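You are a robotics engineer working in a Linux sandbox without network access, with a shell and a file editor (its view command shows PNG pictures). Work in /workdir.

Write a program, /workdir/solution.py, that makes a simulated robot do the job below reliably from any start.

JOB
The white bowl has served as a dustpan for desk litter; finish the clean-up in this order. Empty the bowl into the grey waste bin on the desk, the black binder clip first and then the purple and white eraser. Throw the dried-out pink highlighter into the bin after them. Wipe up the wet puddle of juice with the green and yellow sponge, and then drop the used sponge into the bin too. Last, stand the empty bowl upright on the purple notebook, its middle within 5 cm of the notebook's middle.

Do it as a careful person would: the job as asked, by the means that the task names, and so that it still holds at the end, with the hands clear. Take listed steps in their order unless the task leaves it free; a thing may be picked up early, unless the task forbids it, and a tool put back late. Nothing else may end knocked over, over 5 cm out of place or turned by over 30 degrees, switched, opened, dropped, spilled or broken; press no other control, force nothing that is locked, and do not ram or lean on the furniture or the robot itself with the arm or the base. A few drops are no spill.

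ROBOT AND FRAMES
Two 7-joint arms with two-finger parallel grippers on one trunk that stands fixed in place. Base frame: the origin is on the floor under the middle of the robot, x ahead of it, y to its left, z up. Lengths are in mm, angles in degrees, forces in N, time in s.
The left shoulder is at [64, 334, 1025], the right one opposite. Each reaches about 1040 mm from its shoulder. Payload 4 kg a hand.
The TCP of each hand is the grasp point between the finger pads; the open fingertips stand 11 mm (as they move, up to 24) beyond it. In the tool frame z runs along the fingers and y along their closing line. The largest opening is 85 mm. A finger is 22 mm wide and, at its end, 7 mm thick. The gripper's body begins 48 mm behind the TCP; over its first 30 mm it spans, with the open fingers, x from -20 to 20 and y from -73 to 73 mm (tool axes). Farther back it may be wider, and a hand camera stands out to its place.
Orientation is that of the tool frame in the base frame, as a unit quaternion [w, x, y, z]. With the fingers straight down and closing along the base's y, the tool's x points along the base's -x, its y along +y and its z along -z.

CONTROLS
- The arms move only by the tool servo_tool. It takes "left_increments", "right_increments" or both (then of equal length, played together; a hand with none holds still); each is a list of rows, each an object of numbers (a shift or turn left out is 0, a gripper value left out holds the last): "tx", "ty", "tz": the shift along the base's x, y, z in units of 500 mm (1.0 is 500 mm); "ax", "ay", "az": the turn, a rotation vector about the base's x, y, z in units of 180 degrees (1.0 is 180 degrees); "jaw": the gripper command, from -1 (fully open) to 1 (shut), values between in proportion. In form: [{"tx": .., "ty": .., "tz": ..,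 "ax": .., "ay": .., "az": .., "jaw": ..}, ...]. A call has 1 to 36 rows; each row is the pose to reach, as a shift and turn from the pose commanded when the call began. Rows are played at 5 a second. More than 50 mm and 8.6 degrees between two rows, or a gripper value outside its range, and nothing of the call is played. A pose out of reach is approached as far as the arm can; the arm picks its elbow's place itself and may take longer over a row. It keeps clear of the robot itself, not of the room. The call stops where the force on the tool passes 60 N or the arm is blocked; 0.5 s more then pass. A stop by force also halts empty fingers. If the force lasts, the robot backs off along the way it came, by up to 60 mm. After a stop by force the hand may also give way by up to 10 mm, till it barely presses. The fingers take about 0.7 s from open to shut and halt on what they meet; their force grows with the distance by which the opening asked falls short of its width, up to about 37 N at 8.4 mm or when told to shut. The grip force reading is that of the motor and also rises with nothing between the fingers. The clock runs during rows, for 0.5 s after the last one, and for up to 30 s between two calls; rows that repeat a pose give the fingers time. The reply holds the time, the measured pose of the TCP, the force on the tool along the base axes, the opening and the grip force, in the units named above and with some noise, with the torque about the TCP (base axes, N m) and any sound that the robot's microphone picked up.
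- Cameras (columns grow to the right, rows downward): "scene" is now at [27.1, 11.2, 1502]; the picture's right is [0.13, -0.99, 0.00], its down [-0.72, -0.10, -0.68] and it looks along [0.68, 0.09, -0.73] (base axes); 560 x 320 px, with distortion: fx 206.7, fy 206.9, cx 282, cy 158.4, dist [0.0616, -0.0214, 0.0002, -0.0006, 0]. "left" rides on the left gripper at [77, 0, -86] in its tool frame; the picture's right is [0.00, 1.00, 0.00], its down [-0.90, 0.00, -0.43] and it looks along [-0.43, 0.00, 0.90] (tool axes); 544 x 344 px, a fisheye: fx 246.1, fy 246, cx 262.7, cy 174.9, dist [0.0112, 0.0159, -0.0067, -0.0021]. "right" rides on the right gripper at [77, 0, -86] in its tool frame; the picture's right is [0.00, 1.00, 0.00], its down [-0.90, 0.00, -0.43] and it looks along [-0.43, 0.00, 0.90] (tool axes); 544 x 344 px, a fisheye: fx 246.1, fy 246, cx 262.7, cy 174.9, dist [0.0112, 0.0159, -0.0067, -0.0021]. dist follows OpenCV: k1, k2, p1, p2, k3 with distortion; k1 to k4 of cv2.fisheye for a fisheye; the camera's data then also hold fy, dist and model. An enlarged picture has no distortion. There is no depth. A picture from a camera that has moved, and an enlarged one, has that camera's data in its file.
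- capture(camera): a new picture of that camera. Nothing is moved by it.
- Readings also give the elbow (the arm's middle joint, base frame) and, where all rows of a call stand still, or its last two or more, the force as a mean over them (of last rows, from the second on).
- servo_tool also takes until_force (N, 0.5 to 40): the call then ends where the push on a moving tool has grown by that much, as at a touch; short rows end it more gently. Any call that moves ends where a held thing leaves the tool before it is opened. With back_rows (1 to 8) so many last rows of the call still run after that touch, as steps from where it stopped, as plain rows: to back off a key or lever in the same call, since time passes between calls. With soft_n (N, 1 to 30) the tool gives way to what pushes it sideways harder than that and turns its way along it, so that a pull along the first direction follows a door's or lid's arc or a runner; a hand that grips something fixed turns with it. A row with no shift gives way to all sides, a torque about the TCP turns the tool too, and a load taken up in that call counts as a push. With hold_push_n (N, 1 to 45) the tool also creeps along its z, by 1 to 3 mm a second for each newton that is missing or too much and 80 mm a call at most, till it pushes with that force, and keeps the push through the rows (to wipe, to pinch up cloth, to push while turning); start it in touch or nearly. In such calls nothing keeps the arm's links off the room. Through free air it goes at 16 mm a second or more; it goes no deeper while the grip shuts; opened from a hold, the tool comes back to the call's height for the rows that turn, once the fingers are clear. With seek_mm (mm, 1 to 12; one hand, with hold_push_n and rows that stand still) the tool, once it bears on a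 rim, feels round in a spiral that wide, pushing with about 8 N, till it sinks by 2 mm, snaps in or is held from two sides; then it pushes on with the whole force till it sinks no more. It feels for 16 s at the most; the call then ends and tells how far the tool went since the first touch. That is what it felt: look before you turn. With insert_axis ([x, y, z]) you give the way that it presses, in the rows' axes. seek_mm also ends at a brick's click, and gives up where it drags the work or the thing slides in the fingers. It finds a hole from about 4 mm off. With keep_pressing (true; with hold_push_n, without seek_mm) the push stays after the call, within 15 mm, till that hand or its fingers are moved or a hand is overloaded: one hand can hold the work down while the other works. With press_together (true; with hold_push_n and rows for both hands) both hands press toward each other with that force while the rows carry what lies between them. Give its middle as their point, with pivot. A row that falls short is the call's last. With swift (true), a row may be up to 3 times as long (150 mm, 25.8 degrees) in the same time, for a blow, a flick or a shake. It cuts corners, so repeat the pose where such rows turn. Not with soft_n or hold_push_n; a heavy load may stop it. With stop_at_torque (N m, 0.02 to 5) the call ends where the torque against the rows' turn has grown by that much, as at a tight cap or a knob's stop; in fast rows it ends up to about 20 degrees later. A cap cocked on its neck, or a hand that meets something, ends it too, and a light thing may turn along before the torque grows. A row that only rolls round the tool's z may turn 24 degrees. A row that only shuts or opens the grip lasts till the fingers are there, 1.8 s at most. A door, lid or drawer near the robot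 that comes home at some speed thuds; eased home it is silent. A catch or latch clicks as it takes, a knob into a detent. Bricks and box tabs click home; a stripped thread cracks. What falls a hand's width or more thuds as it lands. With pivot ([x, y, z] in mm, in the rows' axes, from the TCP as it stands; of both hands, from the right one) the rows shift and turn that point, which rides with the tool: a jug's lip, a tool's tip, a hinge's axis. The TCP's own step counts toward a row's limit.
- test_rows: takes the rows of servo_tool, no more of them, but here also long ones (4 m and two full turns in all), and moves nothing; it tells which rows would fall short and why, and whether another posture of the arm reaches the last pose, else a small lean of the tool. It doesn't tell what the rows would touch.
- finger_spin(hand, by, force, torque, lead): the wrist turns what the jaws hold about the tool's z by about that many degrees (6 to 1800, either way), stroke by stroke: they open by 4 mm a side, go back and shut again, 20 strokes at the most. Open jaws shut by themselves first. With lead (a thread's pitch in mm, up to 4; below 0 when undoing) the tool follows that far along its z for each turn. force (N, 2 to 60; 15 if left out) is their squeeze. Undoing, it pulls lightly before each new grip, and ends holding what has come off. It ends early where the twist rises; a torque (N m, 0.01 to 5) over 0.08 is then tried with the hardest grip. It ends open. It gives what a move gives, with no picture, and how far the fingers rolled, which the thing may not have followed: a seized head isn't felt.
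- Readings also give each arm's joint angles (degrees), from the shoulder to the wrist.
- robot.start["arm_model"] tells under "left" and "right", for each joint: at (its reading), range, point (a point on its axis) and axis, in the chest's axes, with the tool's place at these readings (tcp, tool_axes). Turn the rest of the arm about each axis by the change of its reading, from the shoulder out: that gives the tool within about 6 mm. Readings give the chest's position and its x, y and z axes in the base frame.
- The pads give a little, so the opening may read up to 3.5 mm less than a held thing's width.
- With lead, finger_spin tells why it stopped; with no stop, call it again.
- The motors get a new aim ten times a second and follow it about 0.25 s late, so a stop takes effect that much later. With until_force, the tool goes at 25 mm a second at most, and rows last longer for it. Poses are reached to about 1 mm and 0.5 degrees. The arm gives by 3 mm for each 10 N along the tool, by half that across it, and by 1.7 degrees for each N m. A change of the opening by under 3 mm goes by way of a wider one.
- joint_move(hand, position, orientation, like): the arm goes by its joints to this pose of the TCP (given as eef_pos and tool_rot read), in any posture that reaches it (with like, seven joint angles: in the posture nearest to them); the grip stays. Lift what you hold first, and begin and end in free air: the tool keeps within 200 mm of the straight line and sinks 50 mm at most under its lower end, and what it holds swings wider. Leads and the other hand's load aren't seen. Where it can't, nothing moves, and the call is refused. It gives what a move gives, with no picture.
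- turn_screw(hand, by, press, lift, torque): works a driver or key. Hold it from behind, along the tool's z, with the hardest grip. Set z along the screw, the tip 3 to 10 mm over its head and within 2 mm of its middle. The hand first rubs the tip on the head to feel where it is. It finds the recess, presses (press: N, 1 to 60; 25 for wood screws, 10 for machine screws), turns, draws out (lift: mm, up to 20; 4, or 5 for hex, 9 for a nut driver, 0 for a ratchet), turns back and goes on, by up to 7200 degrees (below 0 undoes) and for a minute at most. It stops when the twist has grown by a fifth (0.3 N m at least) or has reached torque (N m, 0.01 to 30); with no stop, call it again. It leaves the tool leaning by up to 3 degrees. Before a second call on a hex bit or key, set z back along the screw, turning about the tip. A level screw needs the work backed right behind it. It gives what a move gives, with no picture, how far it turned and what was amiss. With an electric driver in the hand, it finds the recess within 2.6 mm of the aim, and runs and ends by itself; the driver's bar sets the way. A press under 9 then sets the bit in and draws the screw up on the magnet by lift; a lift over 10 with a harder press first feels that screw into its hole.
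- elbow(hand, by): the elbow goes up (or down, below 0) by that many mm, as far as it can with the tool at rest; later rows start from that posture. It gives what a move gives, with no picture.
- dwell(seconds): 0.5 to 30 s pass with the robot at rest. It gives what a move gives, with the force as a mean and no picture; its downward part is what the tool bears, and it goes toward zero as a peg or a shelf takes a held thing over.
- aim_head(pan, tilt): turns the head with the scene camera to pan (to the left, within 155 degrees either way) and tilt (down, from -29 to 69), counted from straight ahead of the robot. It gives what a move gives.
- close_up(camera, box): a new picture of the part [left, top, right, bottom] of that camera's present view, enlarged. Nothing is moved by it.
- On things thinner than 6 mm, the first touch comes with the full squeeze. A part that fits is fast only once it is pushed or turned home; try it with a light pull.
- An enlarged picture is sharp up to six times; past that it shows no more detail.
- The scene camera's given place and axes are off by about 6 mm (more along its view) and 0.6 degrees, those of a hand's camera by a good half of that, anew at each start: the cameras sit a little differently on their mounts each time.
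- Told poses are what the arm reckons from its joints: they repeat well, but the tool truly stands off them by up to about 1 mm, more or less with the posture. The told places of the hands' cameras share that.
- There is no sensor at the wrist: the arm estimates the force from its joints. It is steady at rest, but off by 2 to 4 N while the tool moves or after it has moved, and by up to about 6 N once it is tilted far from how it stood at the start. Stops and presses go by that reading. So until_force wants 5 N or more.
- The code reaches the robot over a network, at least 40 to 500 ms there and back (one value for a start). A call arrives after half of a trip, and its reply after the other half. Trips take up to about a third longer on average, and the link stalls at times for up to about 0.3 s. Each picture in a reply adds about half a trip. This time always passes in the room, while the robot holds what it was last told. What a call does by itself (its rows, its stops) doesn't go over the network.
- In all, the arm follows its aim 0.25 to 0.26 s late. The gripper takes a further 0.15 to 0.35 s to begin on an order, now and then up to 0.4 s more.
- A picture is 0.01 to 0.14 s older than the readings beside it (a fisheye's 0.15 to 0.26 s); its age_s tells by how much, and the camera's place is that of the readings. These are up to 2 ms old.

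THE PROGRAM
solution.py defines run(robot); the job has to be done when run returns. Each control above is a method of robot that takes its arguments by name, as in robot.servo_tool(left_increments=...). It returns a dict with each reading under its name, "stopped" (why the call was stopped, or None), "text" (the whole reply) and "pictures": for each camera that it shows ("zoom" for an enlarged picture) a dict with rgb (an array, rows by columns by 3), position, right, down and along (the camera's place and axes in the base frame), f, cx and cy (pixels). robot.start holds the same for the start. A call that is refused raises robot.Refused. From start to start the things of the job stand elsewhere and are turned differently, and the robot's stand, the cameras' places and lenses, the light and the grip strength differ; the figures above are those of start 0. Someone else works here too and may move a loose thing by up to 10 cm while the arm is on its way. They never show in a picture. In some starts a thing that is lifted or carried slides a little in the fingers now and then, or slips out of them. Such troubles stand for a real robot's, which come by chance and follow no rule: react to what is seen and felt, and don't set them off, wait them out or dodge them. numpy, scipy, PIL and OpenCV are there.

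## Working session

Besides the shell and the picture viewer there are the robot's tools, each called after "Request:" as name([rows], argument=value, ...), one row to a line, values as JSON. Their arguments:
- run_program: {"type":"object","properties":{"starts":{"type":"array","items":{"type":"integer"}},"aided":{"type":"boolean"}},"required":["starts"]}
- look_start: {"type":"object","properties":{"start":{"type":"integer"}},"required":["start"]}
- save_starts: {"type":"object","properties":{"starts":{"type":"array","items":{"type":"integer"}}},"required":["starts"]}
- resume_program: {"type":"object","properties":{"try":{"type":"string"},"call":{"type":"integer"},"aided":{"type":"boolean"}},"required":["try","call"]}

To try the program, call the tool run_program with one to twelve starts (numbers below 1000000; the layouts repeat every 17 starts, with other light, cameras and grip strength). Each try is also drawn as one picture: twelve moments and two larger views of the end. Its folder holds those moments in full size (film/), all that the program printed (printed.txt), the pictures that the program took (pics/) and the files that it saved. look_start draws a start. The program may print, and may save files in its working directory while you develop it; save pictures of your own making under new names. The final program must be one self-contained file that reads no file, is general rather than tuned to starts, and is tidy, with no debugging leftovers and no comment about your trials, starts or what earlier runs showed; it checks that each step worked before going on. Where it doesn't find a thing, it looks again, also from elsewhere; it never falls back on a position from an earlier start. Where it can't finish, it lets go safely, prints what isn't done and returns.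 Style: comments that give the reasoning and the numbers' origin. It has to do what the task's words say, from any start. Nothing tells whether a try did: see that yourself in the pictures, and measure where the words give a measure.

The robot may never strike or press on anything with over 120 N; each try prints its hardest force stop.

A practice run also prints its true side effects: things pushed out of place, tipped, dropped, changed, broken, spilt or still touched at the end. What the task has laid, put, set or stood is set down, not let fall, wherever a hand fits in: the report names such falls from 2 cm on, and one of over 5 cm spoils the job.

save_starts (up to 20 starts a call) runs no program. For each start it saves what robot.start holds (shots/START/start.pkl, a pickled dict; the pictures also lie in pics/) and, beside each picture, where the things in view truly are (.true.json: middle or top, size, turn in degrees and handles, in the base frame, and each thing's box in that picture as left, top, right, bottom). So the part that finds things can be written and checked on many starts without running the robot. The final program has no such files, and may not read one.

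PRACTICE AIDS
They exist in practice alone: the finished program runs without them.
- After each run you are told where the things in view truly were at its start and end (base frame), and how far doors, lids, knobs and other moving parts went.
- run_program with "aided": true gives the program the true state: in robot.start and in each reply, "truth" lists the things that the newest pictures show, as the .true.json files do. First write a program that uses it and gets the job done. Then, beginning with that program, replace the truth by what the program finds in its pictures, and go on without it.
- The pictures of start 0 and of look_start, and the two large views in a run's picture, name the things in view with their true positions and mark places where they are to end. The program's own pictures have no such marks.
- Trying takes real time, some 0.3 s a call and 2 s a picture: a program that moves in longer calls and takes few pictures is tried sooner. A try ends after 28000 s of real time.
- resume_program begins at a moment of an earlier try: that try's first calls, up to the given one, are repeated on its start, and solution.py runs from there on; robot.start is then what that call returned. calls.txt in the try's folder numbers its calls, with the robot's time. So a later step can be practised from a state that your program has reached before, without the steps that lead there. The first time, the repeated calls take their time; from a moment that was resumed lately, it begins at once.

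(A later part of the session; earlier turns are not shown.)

```bash
cd /workdir && ls && wc -l src/*.py && cat src/00_head.py src/40_arm.py
```

```text
build.sh
collect.py
dev.py
devtail.py
ed.py
exp_bowl.py
explib.py
hm.py
lg.py
mont.py
pics
pm.py
runs
shots
solution.py
src
start0
t1.py
t10.py
t11.py
t12.py
t13.py
t14.py
t15.py
t16.py
t17.py
t18.py
t19.py
t2.py
t20.py
t21.py
t22.py
t23.py
t24.py
t25.py
t26.py
t3.py
t4.py
t5.py
t6.py
t7.py
t8.py
t9.py
tools_truth.py
view
vis0.py
   78 src/00_head.py
  118 src/10_picture.py
  261 src/20_find.py
   72 src/30_desk.py
  228 src/40_arm.py
  514 src/50_job.py
 1271 total
"""Desk clean-up: bowl contents, highlighter and sponge into the bin, puddle wiped, bowl on the notebook.

The right hand clears and wipes; the left hand, which alone reaches the notebook, carries the bowl.
Lengths are in mm and angles in degrees, in the base frame. A hand pose is the vector
[x, y, z, yaw, lean_x, lean_y]: the TCP, the turn about the vertical (0: hand camera on the
robot's side) and how far the wrist leans away from the vertical towards x and y.
"""
import contextlib
import itertools
from collections import namedtuple

import cv2
import numpy as np
from scipy import ndimage, optimize
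from scipy.spatial.transform import Rotation

# Sizes of the furniture and of the things of the job, as measured on them.
DESK_Z = 750.0
BIN_HEIGHT, BIN_RADIUS, BIN_FOOT_RADIUS = 270.0, 120.0, 95.0
BIN_TOP = DESK_Z + BIN_HEIGHT
BOWL_HEIGHT, BOWL_RADIUS, BOWL_FLOOR = 68.0, 75.0, 8.0
# Walls as (radius, height) pairs. The bowl's is read off its silhouette and is 4 mm thick.
BIN_OUTSIDE = np.array([(BIN_FOOT_RADIUS, 0), (BIN_RADIUS, BIN_HEIGHT), (0, BIN_HEIGHT)])
BIN_INSIDE = np.array([(0, 4), (BIN_FOOT_RADIUS - 7, 4), (BIN_RADIUS - 10, BIN_HEIGHT)])
BOWL_OUTSIDE = np.array([(32, 0), (51, 18), (61, 30), (68, 42), (73, 55), (75, 68), (0, 68)], float)
BOWL_INSIDE = np.array([(0, 8), (30, 8), (37, 12), (48, 21), (57.5, 32), (64, 43), (69, 55), (71, 68)], float)
NOTEBOOK_SIZE = (210.0, 155.0, 13.0)
SPONGE_SIZE = (90.0, 60.0, 32.0)
HIGHLIGHTER_SIZE = (122.0, 17.0, 17.0)
ERASER_SIZE, SLEEVE_LENGTH = (62.0, 22.0, 12.0), 40.0       # the sleeve is its purple part
CLIP_SIZE = (20.0, 32.0, 17.0)          # the black body; the wire handles continue its first axis
CLUTTER_HEIGHT = 60.0                   # the record player, the tallest neighbour of the job's things
# The part of the desk's plane that is searched (x from, x to, y from, y to): what the arms can reach.
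WORK_AREA = (280.0, 880.0, -800.0, 760.0)
UP = np.array([0.0, 0.0, 1.0])
CUBE = np.array(list(itertools.product((-1, 1), repeat=3)))


class NotDone(Exception):
    """A step cannot be done or cannot be confirmed."""


class Mishap(Exception):
    """Something went wrong that another attempt may put right."""


def first(found):
    return next(filter(None, found), None)


def heading(vector):
    return np.degrees(np.arctan2(vector[..., 1], vector[..., 0]))


def direction(angle):
    return np.stack([np.cos(np.radians(angle)), np.sin(np.radians(angle))], axis=-1)


def wrap(angle, period=360.0):
    return (angle + period / 2) % period - period / 2


def distance(a, b):
    """Distance seen from above."""
    return np.hypot(a[..., 0] - b[..., 0], a[..., 1] - b[..., 1])


def about_vertical(angle):
    return Rotation.from_rotvec(np.multiply.outer(angle, UP), degrees=True)


def square(centre, half):
    return centre[0] - half, centre[0] + half, centre[1] - half, centre[1] + half


def circle(centre, radius, z, count=24):
    return np.c_[centre[:2] + radius * direction(np.arange(count) * 360.0 / count), np.full(count, z)]


# ---------------------------------------------------------------- the arms

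UPPER_ARM, FOREARM, WRIST = 420.8, 314.3, 309.5     # from the arm's model; the last is from the wrist joint to the TCP
CAMERA = np.array([77.0, 0.0, -86.0])               # in the tool frame
WIDE_OPEN = 85.0
HOVER = 100.0           # from this far back a thing fills the camera's view, and the fingers are over the bowl's rim
CARRY_Z = BIN_TOP + 115                             # a thing that swings down in the fingers still clears the bin
GUARD = 8.0             # N; twice what the force reading wanders while the tool moves
# Gaps to (what is below, the bowl, the bin, the clutter). Needed is about the error of their measured places.
# The clutter's map is drawn too large and too high, so it only weighs against a pose. The bin is so light
# that a touch would not be felt, hence its wide berth.
GAPS_NEEDED, GAPS_WANTED = np.array([0.5, 3.0, 7.0, -np.inf]), np.array([2.5, 10.0, 25.0, 12.0])
LEANS = np.vstack([(0, 0)] + [lean * direction(np.arange(0, 360, 30)) for lean in (7, 14, 22, 30)])


def tilt(poses):
    return Rotation.from_rotvec(poses[..., 4:5] * (0, 1, 0) - poses[..., 5:6] * (1, 0, 0), degrees=True)


def orientation(poses):
    return tilt(poses) * about_vertical(poses[..., 3]) * Rotation.from_rotvec((0, np.pi, 0))


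def backed(poses, by):
    """Poses drawn back along the fingers."""
    back = tilt(poses).apply(UP) * np.expand_dims(by, -1)
    return poses + np.concatenate([back, 0 * back], axis=-1)


def carried(grasp, centre, target, turn):
    """The pose that brings a thing, gripped at `grasp` with its middle at `centre`, to `target`, turned but as level as it was."""
    turning = about_vertical(turn)
    return np.r_[target + turning.apply(grasp[:3] - centre), grasp[3] + turn, turning.apply([*grasp[4:], 0])[:2]]


def spaced(waypoints, step):
    """Poses along straight legs, within the 50 mm and 8.6 degrees that a row may take."""
    poses = []
    for a, b in zip(waypoints, waypoints[1:]):
        count = int(max(np.linalg.norm(b[:3] - a[:3]) / step, (abs(b[3] - a[3]) + np.linalg.norm(b[4:] - a[4:])) / 8)) + 1
        poses.extend(np.linspace(a, b, count + 1)[1:])
    return np.array(poses)


def fingertip(opening):
    """How far the tips stand beyond the TCP: they swing on 57 mm links, from 11 mm when open to 25 mm when shut."""
    return np.sqrt(57.1**2 - (opening / 2 - 4.9)**2) - 32


def finger(opening, side):
    """The corners of one finger and its links, in the tool frame."""
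    tip, pad, link = fingertip(opening), opening / 2, 62 + opening / 8
    outline = np.array([(11, pad, tip), (11, pad + 7, tip), (11, pad + 13, tip - 18), (11, pad, tip - 38),
                        (11, pad + 14, tip - 34), (14, pad + 32, tip - 48), (17, (pad + 32 + link) / 2, (tip - 113) / 2),
                        (20, link, -65), (20, link, -85)])
    return np.vstack([outline * (1, side, 1), outline * (-1, side, 1)])


def hand_shape(opening):
    """Spheres (x, y, z, radius) in the tool frame: TCP, fingers, the boxes on the body (camera among them), body and wrist."""
    boxes = [(x, side * y, z) for side in (-1, 1) for x, y, z in
             ((-57, 17, -80), (-57, 17, -120), (80, 13, -78), (98, 13, -92), (90, 13, -112), (72, 46, -135), (72, 46, -160))]
    corners = np.vstack([(0, 0, 0), finger(opening, 1), finger(opening, -1), boxes])
    rounds = [(0, 0, z, radius) for z, radius in ((-95, 38), (-130, 40), (-165, 44), (-195, 44), (-225, 46), (-265, 54), (-310, 60))]
    return np.vstack([np.c_[corners, np.zeros(len(corners))], rounds])


class Arm:
    """One arm: what it can reach, how it gets there without touching anything, and its camera."""

    def __init__(self, robot, name, desk):
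        self.robot, self.name, self.desk = robot, name, desk
        self.side = 1 if name == 'left' else -1
        self.shoulder = np.array([60.0, 330.0 * self.side, 1025.0])
        self.mount_error = np.zeros(6)
        self.held = None
        self.heard_thud = False         # since the last grip
        self.read(robot.start)

    def read(self, reply):
        position, (w, x, y, z) = np.array(reply[self.name + '_eef_pos'], float), reply[self.name + '_tool_rot']
        turn = Rotation.from_quat([x, y, z, w])
        back = turn.apply(-UP)
        self.pose = np.r_[position, 0, direction(heading(back)) * np.degrees(np.arctan2(np.hypot(*back[:2]), back[2]))]
        # The last joint tells roughly how far the hand is wound up, which settles the yaw's whole turns.
        self.joints = reply[self.name + '_joint angles']
        rough = heading(position - self.shoulder) + self.side * (180 - self.joints[6])
        self.pose[3] = rough + wrap(heading((tilt(self.pose).inv() * turn).apply([-1, 0, 0])) - rough)
        self.opening, self.elbow = reply[self.name + '_gripper_width'], np.array(reply[self.name + '_elbow'])
        self.heard_thud |= 'thud' in reply['text']

    # -- planning

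    def posture(self, poses):
        """Wrist and elbow, with the elbow at its highest, and whether the joints allow the poses with some to spare."""
        wrist = backed(poses, WRIST)[..., :3]
        stretch = np.linalg.norm(wrist - self.shoulder, axis=-1, keepdims=True)
        line = (wrist - self.shoulder) / stretch
        upward = (UP - line * line[..., 2:]) / np.sqrt(1 - line[..., 2:]**2)
        along = np.minimum((UPPER_ARM**2 - FOREARM**2 + stretch**2) / (2 * stretch), UPPER_ARM)
        elbow = self.shoulder + along * line + np.sqrt(UPPER_ARM**2 - along**2) * upward
        forearm = tilt(poses).inv().apply(wrist - elbow)
        bend = np.degrees(np.arctan2(np.hypot(forearm[..., 0], forearm[..., 1]), -forearm[..., 2]))
        twist = poses[..., 3] - heading(forearm) - 180 * self.side
        # The limits are 243 to 735 mm, 117 and 175 degrees; under 16 degrees of bend the servo swings the elbow about.
        return wrist, elbow, (abs(stretch[..., 0] - 505) < 205) & (bend > 19) & (bend < 108) & (abs(twist) < 152)

    def gaps(self, poses, opening, mind_bowl=True):
        """The gaps (see Desk.gaps) that hand, load and forearm leave at each pose."""
        shape = hand_shape(opening)
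        if self.held:
            shape = np.vstack([shape, np.c_[self.held.corners, np.zeros(len(self.held.corners))]])
        wrist, elbow, _ = self.posture(poses)
        points = np.concatenate([poses[:, None, :3] + shape[:, :3] @ orientation(poses).inv().as_matrix(),
                                 np.linspace(wrist, elbow, 7, axis=1)[:, 1:]], axis=1)
        return self.desk.gaps(points, np.r_[shape[:, 3], [48] * 6], mind_bowl)

    def strain(self, poses, opening, mind_bowl=True):
        """A cost for each pose: nothing where all gaps are as wanted, infinite where it won't do."""
        gaps = self.gaps(poses, opening, mind_bowl)
        short = np.maximum(1 - gaps / GAPS_WANTED, 0)
        cost = short[:, :3]**2 @ (10, 10, 20) + 2 * short[:, 3]
        return np.where(self.posture(poses)[2] & (gaps > GAPS_NEEDED).all(axis=1), cost, np.inf)

    def effort(self, poses):
        """A small cost that favours an upright hand and little turning."""
        lean = np.hypot(poses[:, 4], poses[:, 5])
        return 0.06 * lean + 0.006 * lean**2 + 0.004 * abs(poses[:, 3] - self.pose[3])

    def yaws(self, angle, period):
        """All yaws of the form angle + k period that the last joint might allow."""
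        return angle % period + np.arange(-period, 360 + period, period) + min(0, 360 * self.side)

    def within_reach(self, pose):
        """The pose, with the wrist leaned towards the shoulder and the hand unwound as far as the reach asks for."""
        home = direction(heading(self.shoulder - pose[:3]))
        changes = sorted(itertools.product(range(-15, 50, 5), range(-60, 61, 15)), key=lambda c: abs(c[0]) + abs(c[1]) / 3)
        options = pose + [(0, 0, 0, turn, *lean * home) for lean, turn in changes]
        return options[self.posture(options)[2].argmax()]

    def route(self, goal):
        """Waypoints to the goal: straight if that is clear, else by way of points above the ends, set off from the bin."""
        def detours(end):
            away = direction(heading(end[:2] - self.desk.bin))
            return [[]] + [[self.within_reach(np.r_[end[:2] + push * away, max(end[2], CARRY_Z), end[3:]])] for push in (0, 50, 100)]

        def cost(waypoints):
            poses = spaced([self.pose, *waypoints], 20)
            tight = np.maximum(1 - self.gaps(poses, max(self.opening, 40)).min(axis=1) / 35, 0)
            return (tight**2).sum() + 0.004 * len(poses)

        return min((up + down + [goal] for up in detours(self.pose) for down in detours(goal)), key=cost)

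    # -- moving

    def servo(self, poses, opening=None, **options):
        """Play poses; tells whether the last one was reached. Twenty rows a call keep a turn under half a circle."""
        for first in range(0, len(poses), 20):
            part = poses[first:first + 20]
            steps = np.c_[(part[:, :3] - self.pose[:3]) / 500, (orientation(part) * orientation(self.pose).inv()).as_rotvec() / np.pi]
            rows = [dict(zip(('tx', 'ty', 'tz', 'ax', 'ay', 'az'), map(float, step))) for step in steps]
            if opening is not None:
                rows[0]['jaw'] = 1 - 2 * opening / WIDE_OPEN
            reply = self.robot.servo_tool(**{self.name + '_increments': rows}, **options)
            self.read(reply)
            if reply['stopped'] or np.linalg.norm(self.pose[:3] - part[-1, :3]) > 12:
                return False
        return True

    def move(self, waypoints, opening=None, step=45, **options):
        """Follow straight legs. The last pose is repeated, since arm and pictures both lag by a quarter of a second."""
        poses = spaced([self.pose, *waypoints], step)
        return self.servo(np.vstack([poses, poses[-1], poses[-1]]), opening, **options)

    def grip(self, opening):
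        reply = self.robot.servo_tool(**{self.name + '_increments': [{'jaw': 1 - 2 * opening / WIDE_OPEN}] * 3})
        self.read(reply)

    def unwind_shoulder(self):
        """With the second joint bent backwards, the servo turns the first one into its stop instead of straightening out."""
        if self.joints[1] < -3 and self.pose[2] > CARRY_Z and not self.held:
            x, y, z, w = map(float, orientation(self.pose).as_quat())
            with contextlib.suppress(self.robot.Refused):
                self.read(self.robot.joint_move(hand=self.name, position=self.pose[:3].tolist(), orientation=[w, x, y, z],
                                                like=[0, 10, 0, *self.joints[3:]]))

    def go(self, goal, opening=None):
        """Travel through free air. The servo lets the elbow sag, so it is raised again: the plans count on that."""
        self.unwind_shoulder()
        self.move(self.route(goal), opening)
        if np.linalg.norm(self.pose[:3] - goal[:3]) > 12:
            raise Mishap('the %s arm was stopped on its way' % self.name)
        if self.elbow[2] < self.posture(self.pose)[1][2] - 25:
            self.read(self.robot.elbow(hand=self.name, by=200))

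    # -- looking

    def hide_in(self, picture):
        """Leave the arm out of another camera's picture: its white, round links would pass for the bin or the bowl."""
        joints = [self.shoulder, self.elbow, backed(self.pose, WRIST)[:3], backed(self.pose, 30)[:3]]
        for start, end, radius in zip(joints, joints[1:], (65, 55, 45)):
            stations = np.linspace(start, end, 7)
            for k in range(6):
                picture.hide((stations[k:k + 2, None] + radius * CUBE).reshape(-1, 3))

    def picture(self):
        picture = Picture(self.robot.capture(camera=self.name)['pictures'][self.name], self.mount_error)
        for side in (-1, 1):
            picture.hide(self.pose[:3] + orientation(self.pose).apply(finger(self.opening, side)))
        if self.mount_error.any():      # only a calibrated camera is true enough to draw the map
            self.desk.note_bare(picture)
        return picture

    def look_at(self, point, height, turn=0):
        """A picture of a point from about `height` above it, with the hand turned by about `turn` from where it is.

        The point is kept near the line of the fingers, where neither they nor a held thing hide it.
        """
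        slant = np.radians(7 if self.held else 15)
        poses = np.array([(0, 0, 0, yaw, *lean) for yaw in self.yaws(self.pose[3], 30) for lean in LEANS])
        sight = orientation(poses).apply([-np.sin(slant), 0, np.cos(slant)])
        poses[:, :3] = point + sight * height / sight[:, 2:] - orientation(poses).apply(CAMERA)
        cost = self.strain(poses, WIDE_OPEN) + 10 * np.hypot(sight[:, 0], sight[:, 1]) + 0.02 * abs(abs(poses[:, 3] - self.pose[3]) - turn)
        if np.isfinite(cost.min()):
            self.go(poses[cost.argmin()], None if self.held else WIDE_OPEN)
        return self.picture()
```

```bash
cd /workdir && cat src/50_job.py
```

```text
# ---------------------------------------------------------------- the job

# All litter is gripped across its second size. tint: how its (red, yellow) differ from grey, and from the litter that is
# in the bin before it; opening: on the way down; squeeze: what the fingers are then told (the sponge gets about 6 N);
# slides: places along it that may be gripped; tips: heights of the fingertips over what it lies on, the best first
# (the sponge's stay high, so that they don't scrape the desk in wiping).
Thing = namedtuple('Thing', 'name size find tint opening squeeze slides tips')
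CLIP = Thing('binder clip', CLIP_SIZE, find_clip, None, 41, 0, (0,), np.arange(3, 14, 1.5))
ERASER = Thing('eraser', ERASER_SIZE, find_eraser, (0, -1), 38, 0, (-8, 0, 8), np.arange(2.5, 17, 1.5))
HIGHLIGHTER = Thing('highlighter', HIGHLIGHTER_SIZE, find_highlighter, (1, 0.6), 32, 0, range(-48, 49, 12), (3, 4.5, 6, 7.5))
SPONGE = Thing('sponge', SPONGE_SIZE, find_sponge, (-0.7, 0.7), 82, 43, (-22, 0, 22), (12, 15))
BOWL = Thing('bowl', None, None, None, 36, 0, None, None)
# What a hand holds: its pose, the thing's middle and heading, and the opening, all at the grip; corners in the tool frame.
Held = namedtuple('Held', 'thing grasp centre angle width corners')

NOTEBOOK_TOP = DESK_Z + NOTEBOOK_SIZE[2]
# Out of the other arm's way and out of the scene camera's view of the desk; the left one keeps off the shelf.
PARKED = {'left': np.array([380.0, 400, 1170, 60, 0, 0]), 'right': np.array([300.0, -620, 1150, -140, 0, 0])}
# Points on each arm's side of the desk whose views, some 400 mm across, together cover it.
LOOKOUTS = {'left': ((480, 400), (640, 400), (500, -150)), 'right': ((500, -200), (680, -120), (500, -520), (680, -420))}
ATTEMPTS = 10


class Job:
    def __init__(self, robot):
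        self.robot, self.desk = robot, Desk()
        self.left, self.right = Arm(robot, 'left', self.desk), Arm(robot, 'right', self.desk)
        self.scene_error = np.zeros(6)
        self.sighted = {}               # the last sighting of each thing that has not been touched since
        self.blocked = []               # where the fingers met something unseen, such as a brush of the desk's colour
        self.notebook = None
        self.wet = np.empty((0, 2))     # points of the puddle that have not been seen dry

    # -- keeping track

    def scene(self):
        picture = Picture(self.robot.capture(camera='scene')['pictures']['scene'], self.scene_error)
        for arm in (self.left, self.right):
            arm.hide_in(picture)
        return picture

    def update(self, picture, accuracy):
        """Follow the bin and the bowl, which someone may move; a shift within the picture's accuracy is none."""
        for name, find in (('bin', find_bin), ('bowl', find_bowl)):
            place = getattr(self.desk, name)
            seen = place is not None and find(picture, square(place, 130))
            if seen and distance(seen.centre, place) > accuracy:
                setattr(self.desk, name, seen.centre)
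        return picture

    def watch(self):
        return self.update(self.scene(), 15)

    def views(self, arm, near):
        """Pictures from one place after another, beginning where the thing is most likely to be."""
        yield self.update(arm.look_at(np.r_[near[:2], DESK_Z], 430, turn=45), 4)
        yield self.watch()
        for spot in LOOKOUTS[arm.name]:
            yield self.update(arm.look_at(np.r_[spot, DESK_Z], 430, turn=90), 4)

    def locate(self, thing, picture, box=WORK_AREA):
        if thing is BOWL:
            raised = self.notebook and find_bowl(picture, square(self.notebook.centre, 90), NOTEBOOK_TOP)
            return raised or find_bowl(picture, box)
        if thing is CLIP:       # the desk holds other small black things, so it has to lie where bare wood was
            seen = find_clip(picture, box, lambda spot: self.desk.in_bowl(spot) or self.desk.share_bare(spot, 10) > 0.9)
        else:
            seen = thing.find(picture, box, self.desk.holds)
        if seen and thing in (CLIP, ERASER) and not self.desk.in_bowl(seen.centre):     # it lies lower than was assumed
            z = DESK_Z + thing.size[2] / 2
            return seen._replace(centre=picture.onto(np.r_[seen.centre, z + BOWL_FLOOR], z)[:2])
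        return seen

    def search(self, arm, thing):
        near = self.desk.bowl if thing is BOWL and self.desk.bowl is not None else arm.pose
        seen = self.sighted.pop(thing.name, None) or first(self.locate(thing, picture) for picture in self.views(arm, near))
        if seen is None:
            raise NotDone('the %s is nowhere to be seen' % thing.name)
        return seen

    def look_into_bin(self, turn=0):
        """From 240 mm over the rim, which then fits the picture; the whole bottom shows from there."""
        for turn in (turn, 90):
            picture = self.right.look_at(np.r_[self.desk.bin, BIN_TOP - 60], 300, turn)
            if find_bin(picture, square(self.desk.bin, 130)):
                return self.update(picture, 0)
        raise Mishap('the bin is not where it was')

    def overviews(self):
        """Pictures that take no move of an arm. The hands start high over the desk and look straight down."""
        self.robot.aim_head(pan=0, tilt=50)
        yield self.left.picture()
        yield self.scene()
        yield self.right.picture()
        for pan in (-20, 20):
            self.robot.aim_head(pan=pan, tilt=50)
            picture = self.scene()
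            self.robot.aim_head(pan=0, tilt=50)
            yield picture

    def survey(self):
        """Find the bin and the bowl, and use them to learn how the right hand's and the scene's cameras sit."""
        waste_bin = first(map(find_bin, self.overviews()))
        if waste_bin is None:
            raise NotDone('the bin is nowhere to be seen')
        self.desk.bin = waste_bin.centre
        self.left.go(PARKED['left'])
        self.sighted[BOWL.name] = find_bowl(self.right.picture()) or find_bowl(self.scene())
        self.desk.bowl = self.search(self.right, BOWL).centre
        # Four quarter turns over the bowl, with the fingertips 45 mm over the bin's rim.
        bearing = heading(self.desk.bowl - self.right.shoulder[:2])
        yaws = bearing - np.array([45, 135, 225, 315])
        pictures = []
        for yaw in sorted(yaws, key=lambda yaw: abs(yaw - self.right.pose[3])):
            self.right.go(self.right.within_reach(np.r_[self.desk.bowl, BIN_TOP + 56, yaw, 0, 0]))
            pictures.append(self.update(self.right.picture(), 0))
        sightings = [(picture, find_bowl(picture, square(self.desk.bowl, 30))) for picture in pictures]
        error, misfit = hand_camera_error(sightings) if all(bowl for _, bowl in sightings) else (None, np.inf)
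        if misfit > 1.2:        # it is about 0.4 mm for a bowl that stays put
            self.desk.bowl = None
            raise Mishap('the bowl did not stay in its place')
        self.right.mount_error = error
        for picture in pictures:
            picture.calibrate(error)
            self.desk.note_bare(picture)
        self.update(pictures[-1], 0)
        for thing in (CLIP, HIGHLIGHTER, SPONGE):
            self.sighted[thing.name] = first(self.locate(thing, picture) for picture in reversed(pictures))
        self.wet = self.puddle_in(pictures)
        scene = self.scene()
        self.look_into_bin()
        pairs = [(np.r_[seen.centre, z], true) for seen, z, true in
                 ((find_bin(scene), BIN_TOP - 2, self.desk.bin), (find_bowl(scene), DESK_Z + BOWL_HEIGHT - 2, self.desk.bowl))
                 if seen and distance(seen.centre, true) < 35]
        if pairs:
            self.scene_error = scene_camera_error(scene, *map(np.array, zip(*pairs)))
        scene.calibrate(self.scene_error)
        self.notebook = find_notebook(scene)

    def puddle_in(self, pictures):
        """The points of the largest wet patch in any of the pictures."""
        patches = [patch for picture in pictures for patch in find_juice(picture, WORK_AREA, self.desk.holds) if patch.area > 1000]
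        return max(patches, key=lambda patch: patch.area).points if patches else np.empty((0, 2))

    # -- picking up

    def best_grasp(self, arm, poses, cost, thing):
        """The cheapest of the poses, with the open hand judged all the way down from the hover; None if none will do."""
        cost = cost + sum(8 * (distance(poses, spot) < 20) for spot in self.blocked) + arm.effort(poses) + np.max(
            [arm.strain(backed(poses, by), thing.opening, mind_bowl=thing is not BOWL) for by in (0, 30, 65, HOVER)], axis=0)
        return poses[cost.argmin()] if np.isfinite(cost.min()) else None

    def middle_of(self, thing, seen):
        if thing is BOWL:
            return np.r_[seen.centre, seen.points[0, 2] + 2 - BOWL_HEIGHT]        # the middle of its foot
        return np.r_[seen.centre, DESK_Z + BOWL_FLOOR * self.desk.in_bowl(seen.centre) + thing.size[2] / 2]

    def plan_pinch(self, thing, seen):
        """A grip across a thing, leaning and sliding along it as far as its neighbours ask for."""
        arm, middle = self.right, self.middle_of(thing, seen)
        self.desk.map_clutter(without=(seen, thing.size))
        choices = np.array([(slide, tips, yaw, *lean) for slide, tips, yaw, lean in
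                            itertools.product(thing.slides, thing.tips, arm.yaws(seen.angle, 180), LEANS)])
        poses = np.c_[middle + choices[:, :1] * np.r_[direction(seen.angle), 0], choices[:, 2:]]
        poses = backed(poses, fingertip(thing.size[1]) - thing.size[2] / 2 + choices[:, 1])
        return self.best_grasp(arm, poses, 0.04 * abs(choices[:, 0]) + 0.7 * (choices[:, 1] - thing.tips[0]), thing)

    def plan_rim_grip(self, thing, seen):
        """A grip on the bowl's wall: fingers leaning out by its 20 degrees, tips 31 mm deep. Shallower, the bowl droops and slides."""
        arm, middle = self.left, self.middle_of(thing, seen)
        self.desk.bowl = seen.centre
        self.desk.map_clutter()
        choices = np.array([(side, along, yaw) for side in range(0, 360, 15) for along in (-24, -12, 0, 12, 24)
                            for yaw in arm.yaws(side + 90, 180)])
        out, round_the_rim = direction(choices[:, 0]), direction(choices[:, 0] + 90)
        poses = np.c_[middle[:2] + 64 * out, np.full(len(out), middle[2] + BOWL_HEIGHT - 31),
                      choices[:, 2], 20 * out + choices[:, 1:2] * round_the_rim]
        # Of equal sides, the one towards the shoulder leaves most reach for lifting the bowl over the bin.
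        return self.best_grasp(arm, backed(poses, fingertip(10)), 0.01 * distance(poses, arm.shoulder), thing)

    def approach(self, arm, thing):
        """Hover over a thing until it is seen to be where it was expected; returns that sighting, its picture and the grasp."""
        plan = self.plan_rim_grip if thing is BOWL else self.plan_pinch
        seen, picture = self.search(arm, thing), None
        for _ in range(5):
            grasp = plan(thing, seen)
            if grasp is None:
                self.make_room(thing)
            hover = backed(grasp, HOVER)
            if picture is None or not np.allclose(arm.pose, hover, atol=10):
                arm.go(hover, thing.opening)
            if picture is not None:
                return seen, picture, grasp
            self.watch()
            picture = self.update(arm.picture(), 0)
            expected, seen = seen, self.locate(thing, picture, square(seen.centre, 120))
            if seen is None:
                raise Mishap('the %s is not where it was' % thing.name)
            if distance(seen.centre, expected.centre) > 15 or abs(wrap(seen.angle - expected.angle, 180)) > 20:
                picture = None
        raise Mishap('the %s does not stay in its place' % thing.name)

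    def make_room(self, thing):
        """Once the bowl is empty, the left hand may take it up early and wait with it low over the notebook."""
        if thing in (CLIP, ERASER, BOWL) or self.desk.bowl is None:
            raise Mishap('there is no room for the hand at the %s' % thing.name)
        self.attempt(self.left, BOWL, self.hold_over_notebook)
        raise Mishap('the bowl was in the way')

    def pick_up(self, arm, thing):
        if thing is BOWL:
            self.right.go(PARKED['right'])
        seen, picture, grasp = self.approach(arm, thing)
        arm.move([backed(grasp, 70), grasp], step=10, until_force=GUARD)
        if np.linalg.norm(arm.pose[:3] - grasp[:3]) > 5:
            self.blocked.append(grasp)
            raise Mishap('the fingers met something above the %s' % thing.name)
        arm.grip(thing.squeeze)
        arm.heard_thud, self.blocked = False, []
        middle = self.middle_of(thing, seen)
        if thing is BOWL:
            corners = np.vstack([circle(middle, radius, middle[2] + height, 12) for radius, height in BOWL_OUTSIDE[[0, 2, 5]]])
        else:
            corners = middle + about_vertical(seen.angle).apply(np.array(list(itertools.product((-1, 0, 1), (-1, 1), (-1, 1)))) * thing.size / 2)
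        arm.held = Held(thing, grasp, middle, seen.angle, arm.opening, orientation(grasp).inv().apply(corners - grasp[:3]))
        self.check_grip(arm)
        if thing is BOWL:
            self.desk.bowl = None
        rider = thing is CLIP and self.locate(ERASER, picture, square(seen.centre, 120))
        if rider and distance(rider.centre, seen.centre) < 45:
            self.shed(rider)
        else:
            arm.move([backed(grasp, HOVER) if thing is not BOWL else grasp + (0, 0, 60, 0, 0, 0)], step=25)
        self.check_grip(arm)

    def holding(self, arm):
        """Whether the thing is still in the hand. Shut fingers tell; the sponge, too soft for that, has to be seen."""
        if arm.held and arm.held.thing is SPONGE:
            patch = np.array([[(x, y, 0) for y in range(-12, 13, 4)] for x in range(-30, 31, 4)], float)
            colours, seen = arm.picture().sample(arm.pose[:3] + patch @ orientation(arm.pose).inv().as_matrix())
            return (is_sponge(colours) & seen).mean() > 0.3
        return arm.held is not None and arm.opening > 1.5

    def check_grip(self, arm):
        if not self.holding(arm):
            raise Mishap('the %s is not in the hand' % arm.held.thing.name)

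    def plan_shedding(self, held, eraser):
        """Lift clip and eraser 30 mm, turn them inside the bowl, then lean by 44 degrees towards the handles or across them.

        The eraser slides at about 35 degrees, and the lift lets the 40 mm long handles dip. The turn brings the lean
        to a side that is within reach and away from the bin.
        """
        handles = held.angle + 180 * (direction(held.angle) @ (eraser.centre - held.centre[:2]) < 0)
        pivot = np.r_[(held.centre[:2] + eraser.centre) / 2, DESK_Z]
        choices, paths = list(itertools.product(range(-180, 181, 20), SIDES, (0, 12))), []
        for turn, side, rise in choices:
            turning = [carried(held.grasp, pivot, pivot + 30 * UP, turn * part) for part in (0, 1 / 3, 2 / 3, 1)]
            leaning = np.r_[0, 0, rise, 0, 44 * direction(handles + turn + side)]
            paths.append(turning + [turning[-1] + leaning * part for part in (0.25, 0.5, 0.75, 1)])
        cost = self.right.strain(np.reshape(paths, (-1, 6)), held.width).reshape(len(paths), -1).max(axis=1)
        homeward = np.array(paths)[:, -1, 4:] @ direction(heading(self.right.shoulder - pivot))     # this winds the wrist up
        cost += np.abs(choices) @ (0.015, 0.015, 0.05) + 0.1 * np.maximum(homeward, 0)
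        _LOG.append('      shed %s %.1f' % (choices[cost.argmin()], cost.min()))
        return paths[cost.argmin()] if np.isfinite(cost.min()) else None

    def shed(self, eraser):
        """Tip the eraser off the clip's wire handles, on which it would ride along to the bin."""
        arm = self.right
        path = self.plan_shedding(arm.held, eraser)
        if path:
            # Then upright again and up to the hover, set back so that the clip does not hide the bowl's bottom.
            hover = backed(path[3], HOVER - 30) - np.r_[orientation(path[3]).apply([15, 0, 0]), 0, 0, 0]
            arm.move([*path, path[-1], path[-1], path[-1] + (0, 0, 25, 0, 0, 0), hover], step=15)
            self.check_grip(arm)
            # On the handles it would be half as far from the camera, and so look far too large to be found.
            self.sighted[ERASER.name] = self.locate(ERASER, self.update(arm.picture(), 0), square(eraser.centre, 120))
        if not self.sighted.get(ERASER.name):
            self.put_back(arm)
            raise Mishap('the eraser was not seen to stay behind')

    def put_back(self, arm):
        """Set the held thing down where it was taken from, and draw back."""
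        grasp, thing = arm.held.grasp, arm.held.thing
        arm.move(arm.route(grasp + (0, 0, 70, 0, 0, 0)))
        arm.move([grasp], step=5, until_force=GUARD)
        arm.held = None
        arm.grip(thing.opening)
        arm.move([backed(arm.pose, HOVER)], step=25)

    # -- what is done with a thing in the hand

    def in_bin(self, thing, picture):
        view = TopView(picture, square(self.desk.bin, BIN_RADIUS), DESK_Z + 12, 1.5)
        inner = distance(view.points, self.desk.bin) < BIN_FOOT_RADIUS
        bottom, wall = view.seen & inner, view.seen & ~inner
        if not (bottom.any() and wall.any()):
            return False
        if thing is CLIP:       # black on the dark bottom: only its wires show, as thin lines well above the grain
            lines = cv2.morphologyEx(view.light, cv2.MORPH_TOPHAT, view.disc(5))[bottom]
            return lines.max() > 0.05 + 2.5 * np.percentile(lines, 90)
        # Colours fade in there, so they are held against the bin's own grey: 0.15 or more with the thing, under 0.1 without.
        colour = cv2.GaussianBlur(view.colour[..., :2], (0, 0), 2)
        tinted = (colour[bottom] - np.median(colour[wall], axis=0)) @ thing.tint > 0.12
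        return tinted.sum() * view.step**2 > 150

    def landed_in_bin(self, thing):
        """What is too dark to be seen in there has still landed in it if it was heard to fall and the bin was under the hand."""
        spot = self.right.pose
        return (self.in_bin(thing, self.look_into_bin())
                or self.right.heard_thud and distance(spot, self.desk.bin) < BIN_FOOT_RADIUS
                or self.in_bin(thing, self.look_into_bin(turn=90)))

    def plan_release(self):
        """A pose over the bin, and how far the hand can go down from it: a long fall may jolt the light bin out of place.

        The fall is left at 120 mm or more, so that the landing is heard.
        """
        arm = self.right
        choices = np.array([(shift, yaw, *lean) for shift in range(-40, 41, 10) for yaw in arm.pose[3] + np.arange(-60, 61, 30)
                            for lean in LEANS])
        poses = np.c_[np.tile([*self.desk.bin, BIN_TOP + 60], (len(choices), 1)), choices[:, 1:]]
        poses[:, :2] -= orientation(poses).apply(choices[:, :1] * (1, 0, 0) + (0, 0, -50))[:, :2]
        depths = np.array([0, 40, 70, 100, 130, 160, 190])
        strain = np.maximum.accumulate([arm.strain(poses - (0, 0, depth, 0, 0, 0), WIDE_OPEN) for depth in depths])
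        cost = np.where(depths[:, None] > 60, strain + arm.effort(poses) - 0.04 * depths[:, None], np.inf)
        if not np.isfinite(cost.min()):
            raise NotDone('the bin is out of reach')
        level, best = np.unravel_index(cost.argmin(), cost.shape)
        return poses[best], depths[level]

    def throw_away(self):
        arm, thing = self.right, self.right.held.thing
        scene = self.watch()
        if not find_bin(scene, square(self.desk.bin, 15)):
            self.look_into_bin()
        expected = self.desk.bin
        above, depth = self.plan_release()
        arm.go(above)
        self.check_grip(arm)
        self.watch()
        self.update(arm.picture(), 0)
        if distance(self.desk.bin, expected) > 20:
            raise Mishap('the bin has been moved')
        above[:2] += self.desk.bin - expected
        arm.move([above, above - (0, 0, depth, 0, 0, 0)], step=10, until_force=GUARD)
        if arm.pose[2] > BIN_TOP:
            raise Mishap('the hand did not get into the bin')
        arm.held = None
        arm.grip(WIDE_OPEN)
        arm.move([above], step=25)
        if not self.landed_in_bin(thing):
            raise Mishap('the %s is not to be seen in the bin' % thing.name)

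    def plan_lanes(self):
        """Poses at the ends of lanes that cover the wet points, in the direction that is clearest and shortest.

        The sponge goes broadside, pushed by a finger, and laps over the puddle's edge and over the last lane.
        """
        arm, best = self.right, (np.inf, None)
        held = arm.held
        self.desk.map_clutter(without=(Blob(held.centre[:2], held.angle), SPONGE_SIZE))
        for angle, lap in itertools.product(arm.yaws(held.grasp[3], 15), (18, 8)):
            turn = angle - held.grasp[3]
            across, along = direction(held.angle + turn), direction(held.angle + turn + 90)
            u, v = self.wet @ along, self.wet @ across
            spare = max(np.ptp(v) / 2 + lap - SPONGE_SIZE[0] / 2, 0)
            lanes = (v.min() + v.max()) / 2 + np.linspace(-spare, spare, int(np.ceil(spare / 25)) + 1)
            ends = (u.min() + 12 - lap, u.max() - 12 + lap)
            spots = [lane * across + end * along for k, lane in enumerate(lanes) for end in ends[::(-1)**k]]
            poses = np.array([carried(held.grasp, held.centre, np.r_[spot, held.centre[2]], turn) for spot in spots])
            way = spaced([poses[0] + (0, 0, 60, 0, 0, 0), *poses], 20) + (0, 0, GAPS_WANTED[0], 0, 0, 0)
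            cost = arm.strain(way, held.width).max() + 0.02 * len(way) + arm.effort(poses)[0] - 0.1 * lap
            best = min(best, (cost, poses), key=lambda option: option[0])
        return best[1]

    def check_puddle(self, turn):
        """Keep of the wet points those that are not seen as dry wood, and add whatever juice shows round them."""
        middle = self.wet.mean(axis=0)
        picture = self.update(self.right.look_at(np.r_[middle, DESK_Z], 330, turn), 0)
        colours, seen = picture.sample(np.c_[self.wet, np.full(len(self.wet), DESK_Z)][None], cv2.GaussianBlur(picture.colour, (0, 0), 1.5))
        unsure = self.wet[~(seen & (is_wood(colours) | is_juice(colours)))[0]]
        patches = find_juice(picture, square(middle, 130), lambda spot: self.desk.share_bare(spot, 10) > 0.9)
        self.wet = np.vstack([unsure] + [patch.points for patch in patches])
        return len(self.wet) * 1.5**2 > 60      # less is a drop

    def wipe(self):
        arm = self.right
        if not len(self.wet):
            self.wet = next(filter(len, (self.puddle_in([picture]) for picture in self.views(arm, arm.pose))), self.wet)
        if not len(self.wet):
            raise NotDone('the puddle is nowhere to be seen')
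        self.check_puddle(0)
        for round_ in range(5):
            self.watch()
            poses = self.plan_lanes()
            if poses is None:
                self.make_room(SPONGE)
            arm.go(poses[0] + (0, 0, 45, 0, 0, 0))
            if arm.move([poses[0] - (0, 0, 8, 0, 0, 0)], step=5, until_force=5):
                raise Mishap('the sponge did not touch the desk')
            # There and back again, at 60 mm a second and with a light push.
            for pose in [*poses[1:], *poses[-2::-1]]:
                if not arm.move([np.r_[pose[:2], arm.pose[2], pose[3:]]], step=12, hold_push_n=5):
                    raise Mishap('the wiping was stopped')
            arm.move([arm.pose + (0, 0, 80, 0, 0, 0)], step=25)
            self.check_grip(arm)
            if not self.check_puddle(90 * (round_ % 2)):
                return
        raise NotDone('some juice is left')

    def hold_over_notebook(self):
        """Bring the bowl to 50 mm over the notebook's middle; returns the pose that would stand it there."""
        arm = self.left
        held, pose = arm.held, None
        for _ in range(4):
            seen = find_notebook(self.watch()) or find_notebook(arm.picture())
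            if pose is not None and (seen is None or distance(seen.centre, self.notebook.centre) < 15):
                return pose
            self.notebook = seen or self.notebook or first(map(find_notebook, self.views(arm, np.array(LOOKOUTS['left'][0]))))
            if self.notebook is None:
                raise NotDone('the notebook is nowhere to be seen')
            poses = np.array([carried(held.grasp, held.centre, np.r_[self.notebook.centre, NOTEBOOK_TOP], turn)
                              for turn in range(-240, 241, 15)])
            self.desk.clutter_distance[:] = 100      # the notebook itself is all that lies under bowl and hand
            # The hand comes from the robot's side if it can: beyond the notebook stand a shelf and a bottle.
            cost = (np.max([arm.strain(poses + (0, 0, up, 0, 0, 0), held.thing.opening) for up in (0, 50, 120)], axis=0)
                    + arm.effort(poses) + 0.04 * poses[:, 0])
            if not np.isfinite(cost.min()):
                raise NotDone('the notebook is out of reach')
            pose = poses[cost.argmin()]
            arm.go(pose + (0, 0, 50, 0, 0, 0))
            self.check_grip(arm)
        raise Mishap('the notebook does not stay in its place')

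    def stand_bowl(self):
        arm = self.left
        pose = self.hold_over_notebook()
        # The bowl droops in the fingers and so lands up to 15 mm early; a stop above that may be noise and is tried again.
        for _ in range(3):
            if arm.move([pose - (0, 0, 12, 0, 0, 0)], step=3, until_force=5):
                raise Mishap('the bowl did not touch the notebook')
            if arm.pose[2] < pose[2] + 15:
                break
        arm.held = None
        arm.grip(BOWL.opening)
        arm.move([backed(arm.pose, HOVER)], step=20)
        for turn in (0, 90):
            picture = arm.look_at(np.r_[self.notebook.centre, NOTEBOOK_TOP], 400, turn)
            notebook = find_notebook(picture)
            self.notebook = notebook or self.notebook
            self.sighted[BOWL.name] = bowl = self.locate(BOWL, picture)
            if bowl and notebook and distance(bowl.centre, notebook.centre) < 35:       # 50 are allowed
                return
        raise Mishap('the bowl is not seen upright on the middle of the notebook')

    # -- the order of things

    def recover(self, arm):
        """After a mishap, draw the hand back from the desk; tells whether what it held has slipped into the bin."""
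        lost = arm.held and not self.holding(arm) and arm.held.thing
        if lost:
            arm.held = None
        if arm.pose[2] < DESK_Z + HOVER:
            arm.move([backed(arm.pose, HOVER)], lost.opening if lost else None, step=20)
        return lost and arm is self.right and arm.pose[2] > BIN_TOP and self.landed_in_bin(lost)

    def attempt(self, arm, thing, use):
        """Get hold of a thing and use it; after a miss, a slip or a surprise, look for it anew and begin again."""
        reason = None
        for _ in range(ATTEMPTS):
            try:
                if reason and self.recover(arm) and use == self.throw_away:
                    return None
                if thing and not arm.held:
                    self.pick_up(arm, thing)
                return use()
            except Mishap as mishap:
                reason = str(mishap)
                print('Trying again:', reason)
        raise NotDone(reason)

    def steps(self):
        return [('find the bin and the bowl', self.right, None, self.survey),
                ('put the binder clip into the bin', self.right, CLIP, self.throw_away),
                ('put the eraser into the bin', self.right, ERASER, self.throw_away),
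                ('throw the highlighter into the bin', self.right, HIGHLIGHTER, self.throw_away),
                ('wipe up the juice', self.right, SPONGE, self.wipe),
                ('drop the sponge into the bin', self.right, SPONGE, self.throw_away),
                ('stand the bowl on the notebook', self.left, BOWL, self.stand_bowl)]

    def clear_hands(self):
        for arm in (self.right, self.left):
            try:
                if self.holding(arm):
                    self.put_back(arm)
                arm.held = None
                if self.desk.bin is not None:
                    arm.go(PARKED[arm.name])
            except (Mishap, self.robot.Refused) as trouble:
                print('The %s arm stays where it is: %s' % (arm.name, trouble))


def run(robot):
    job = Job(robot)
    to_do = job.steps()
    try:
        while to_do:
            job.attempt(*to_do[0][1:])
            print('Done:', to_do.pop(0)[0])
    except (NotDone, Mishap, robot.Refused) as trouble:
        print('Giving up: %s. Not done: %s.' % (trouble, '; '.join(step[0] for step in to_do)))
    job.clear_hands()
```

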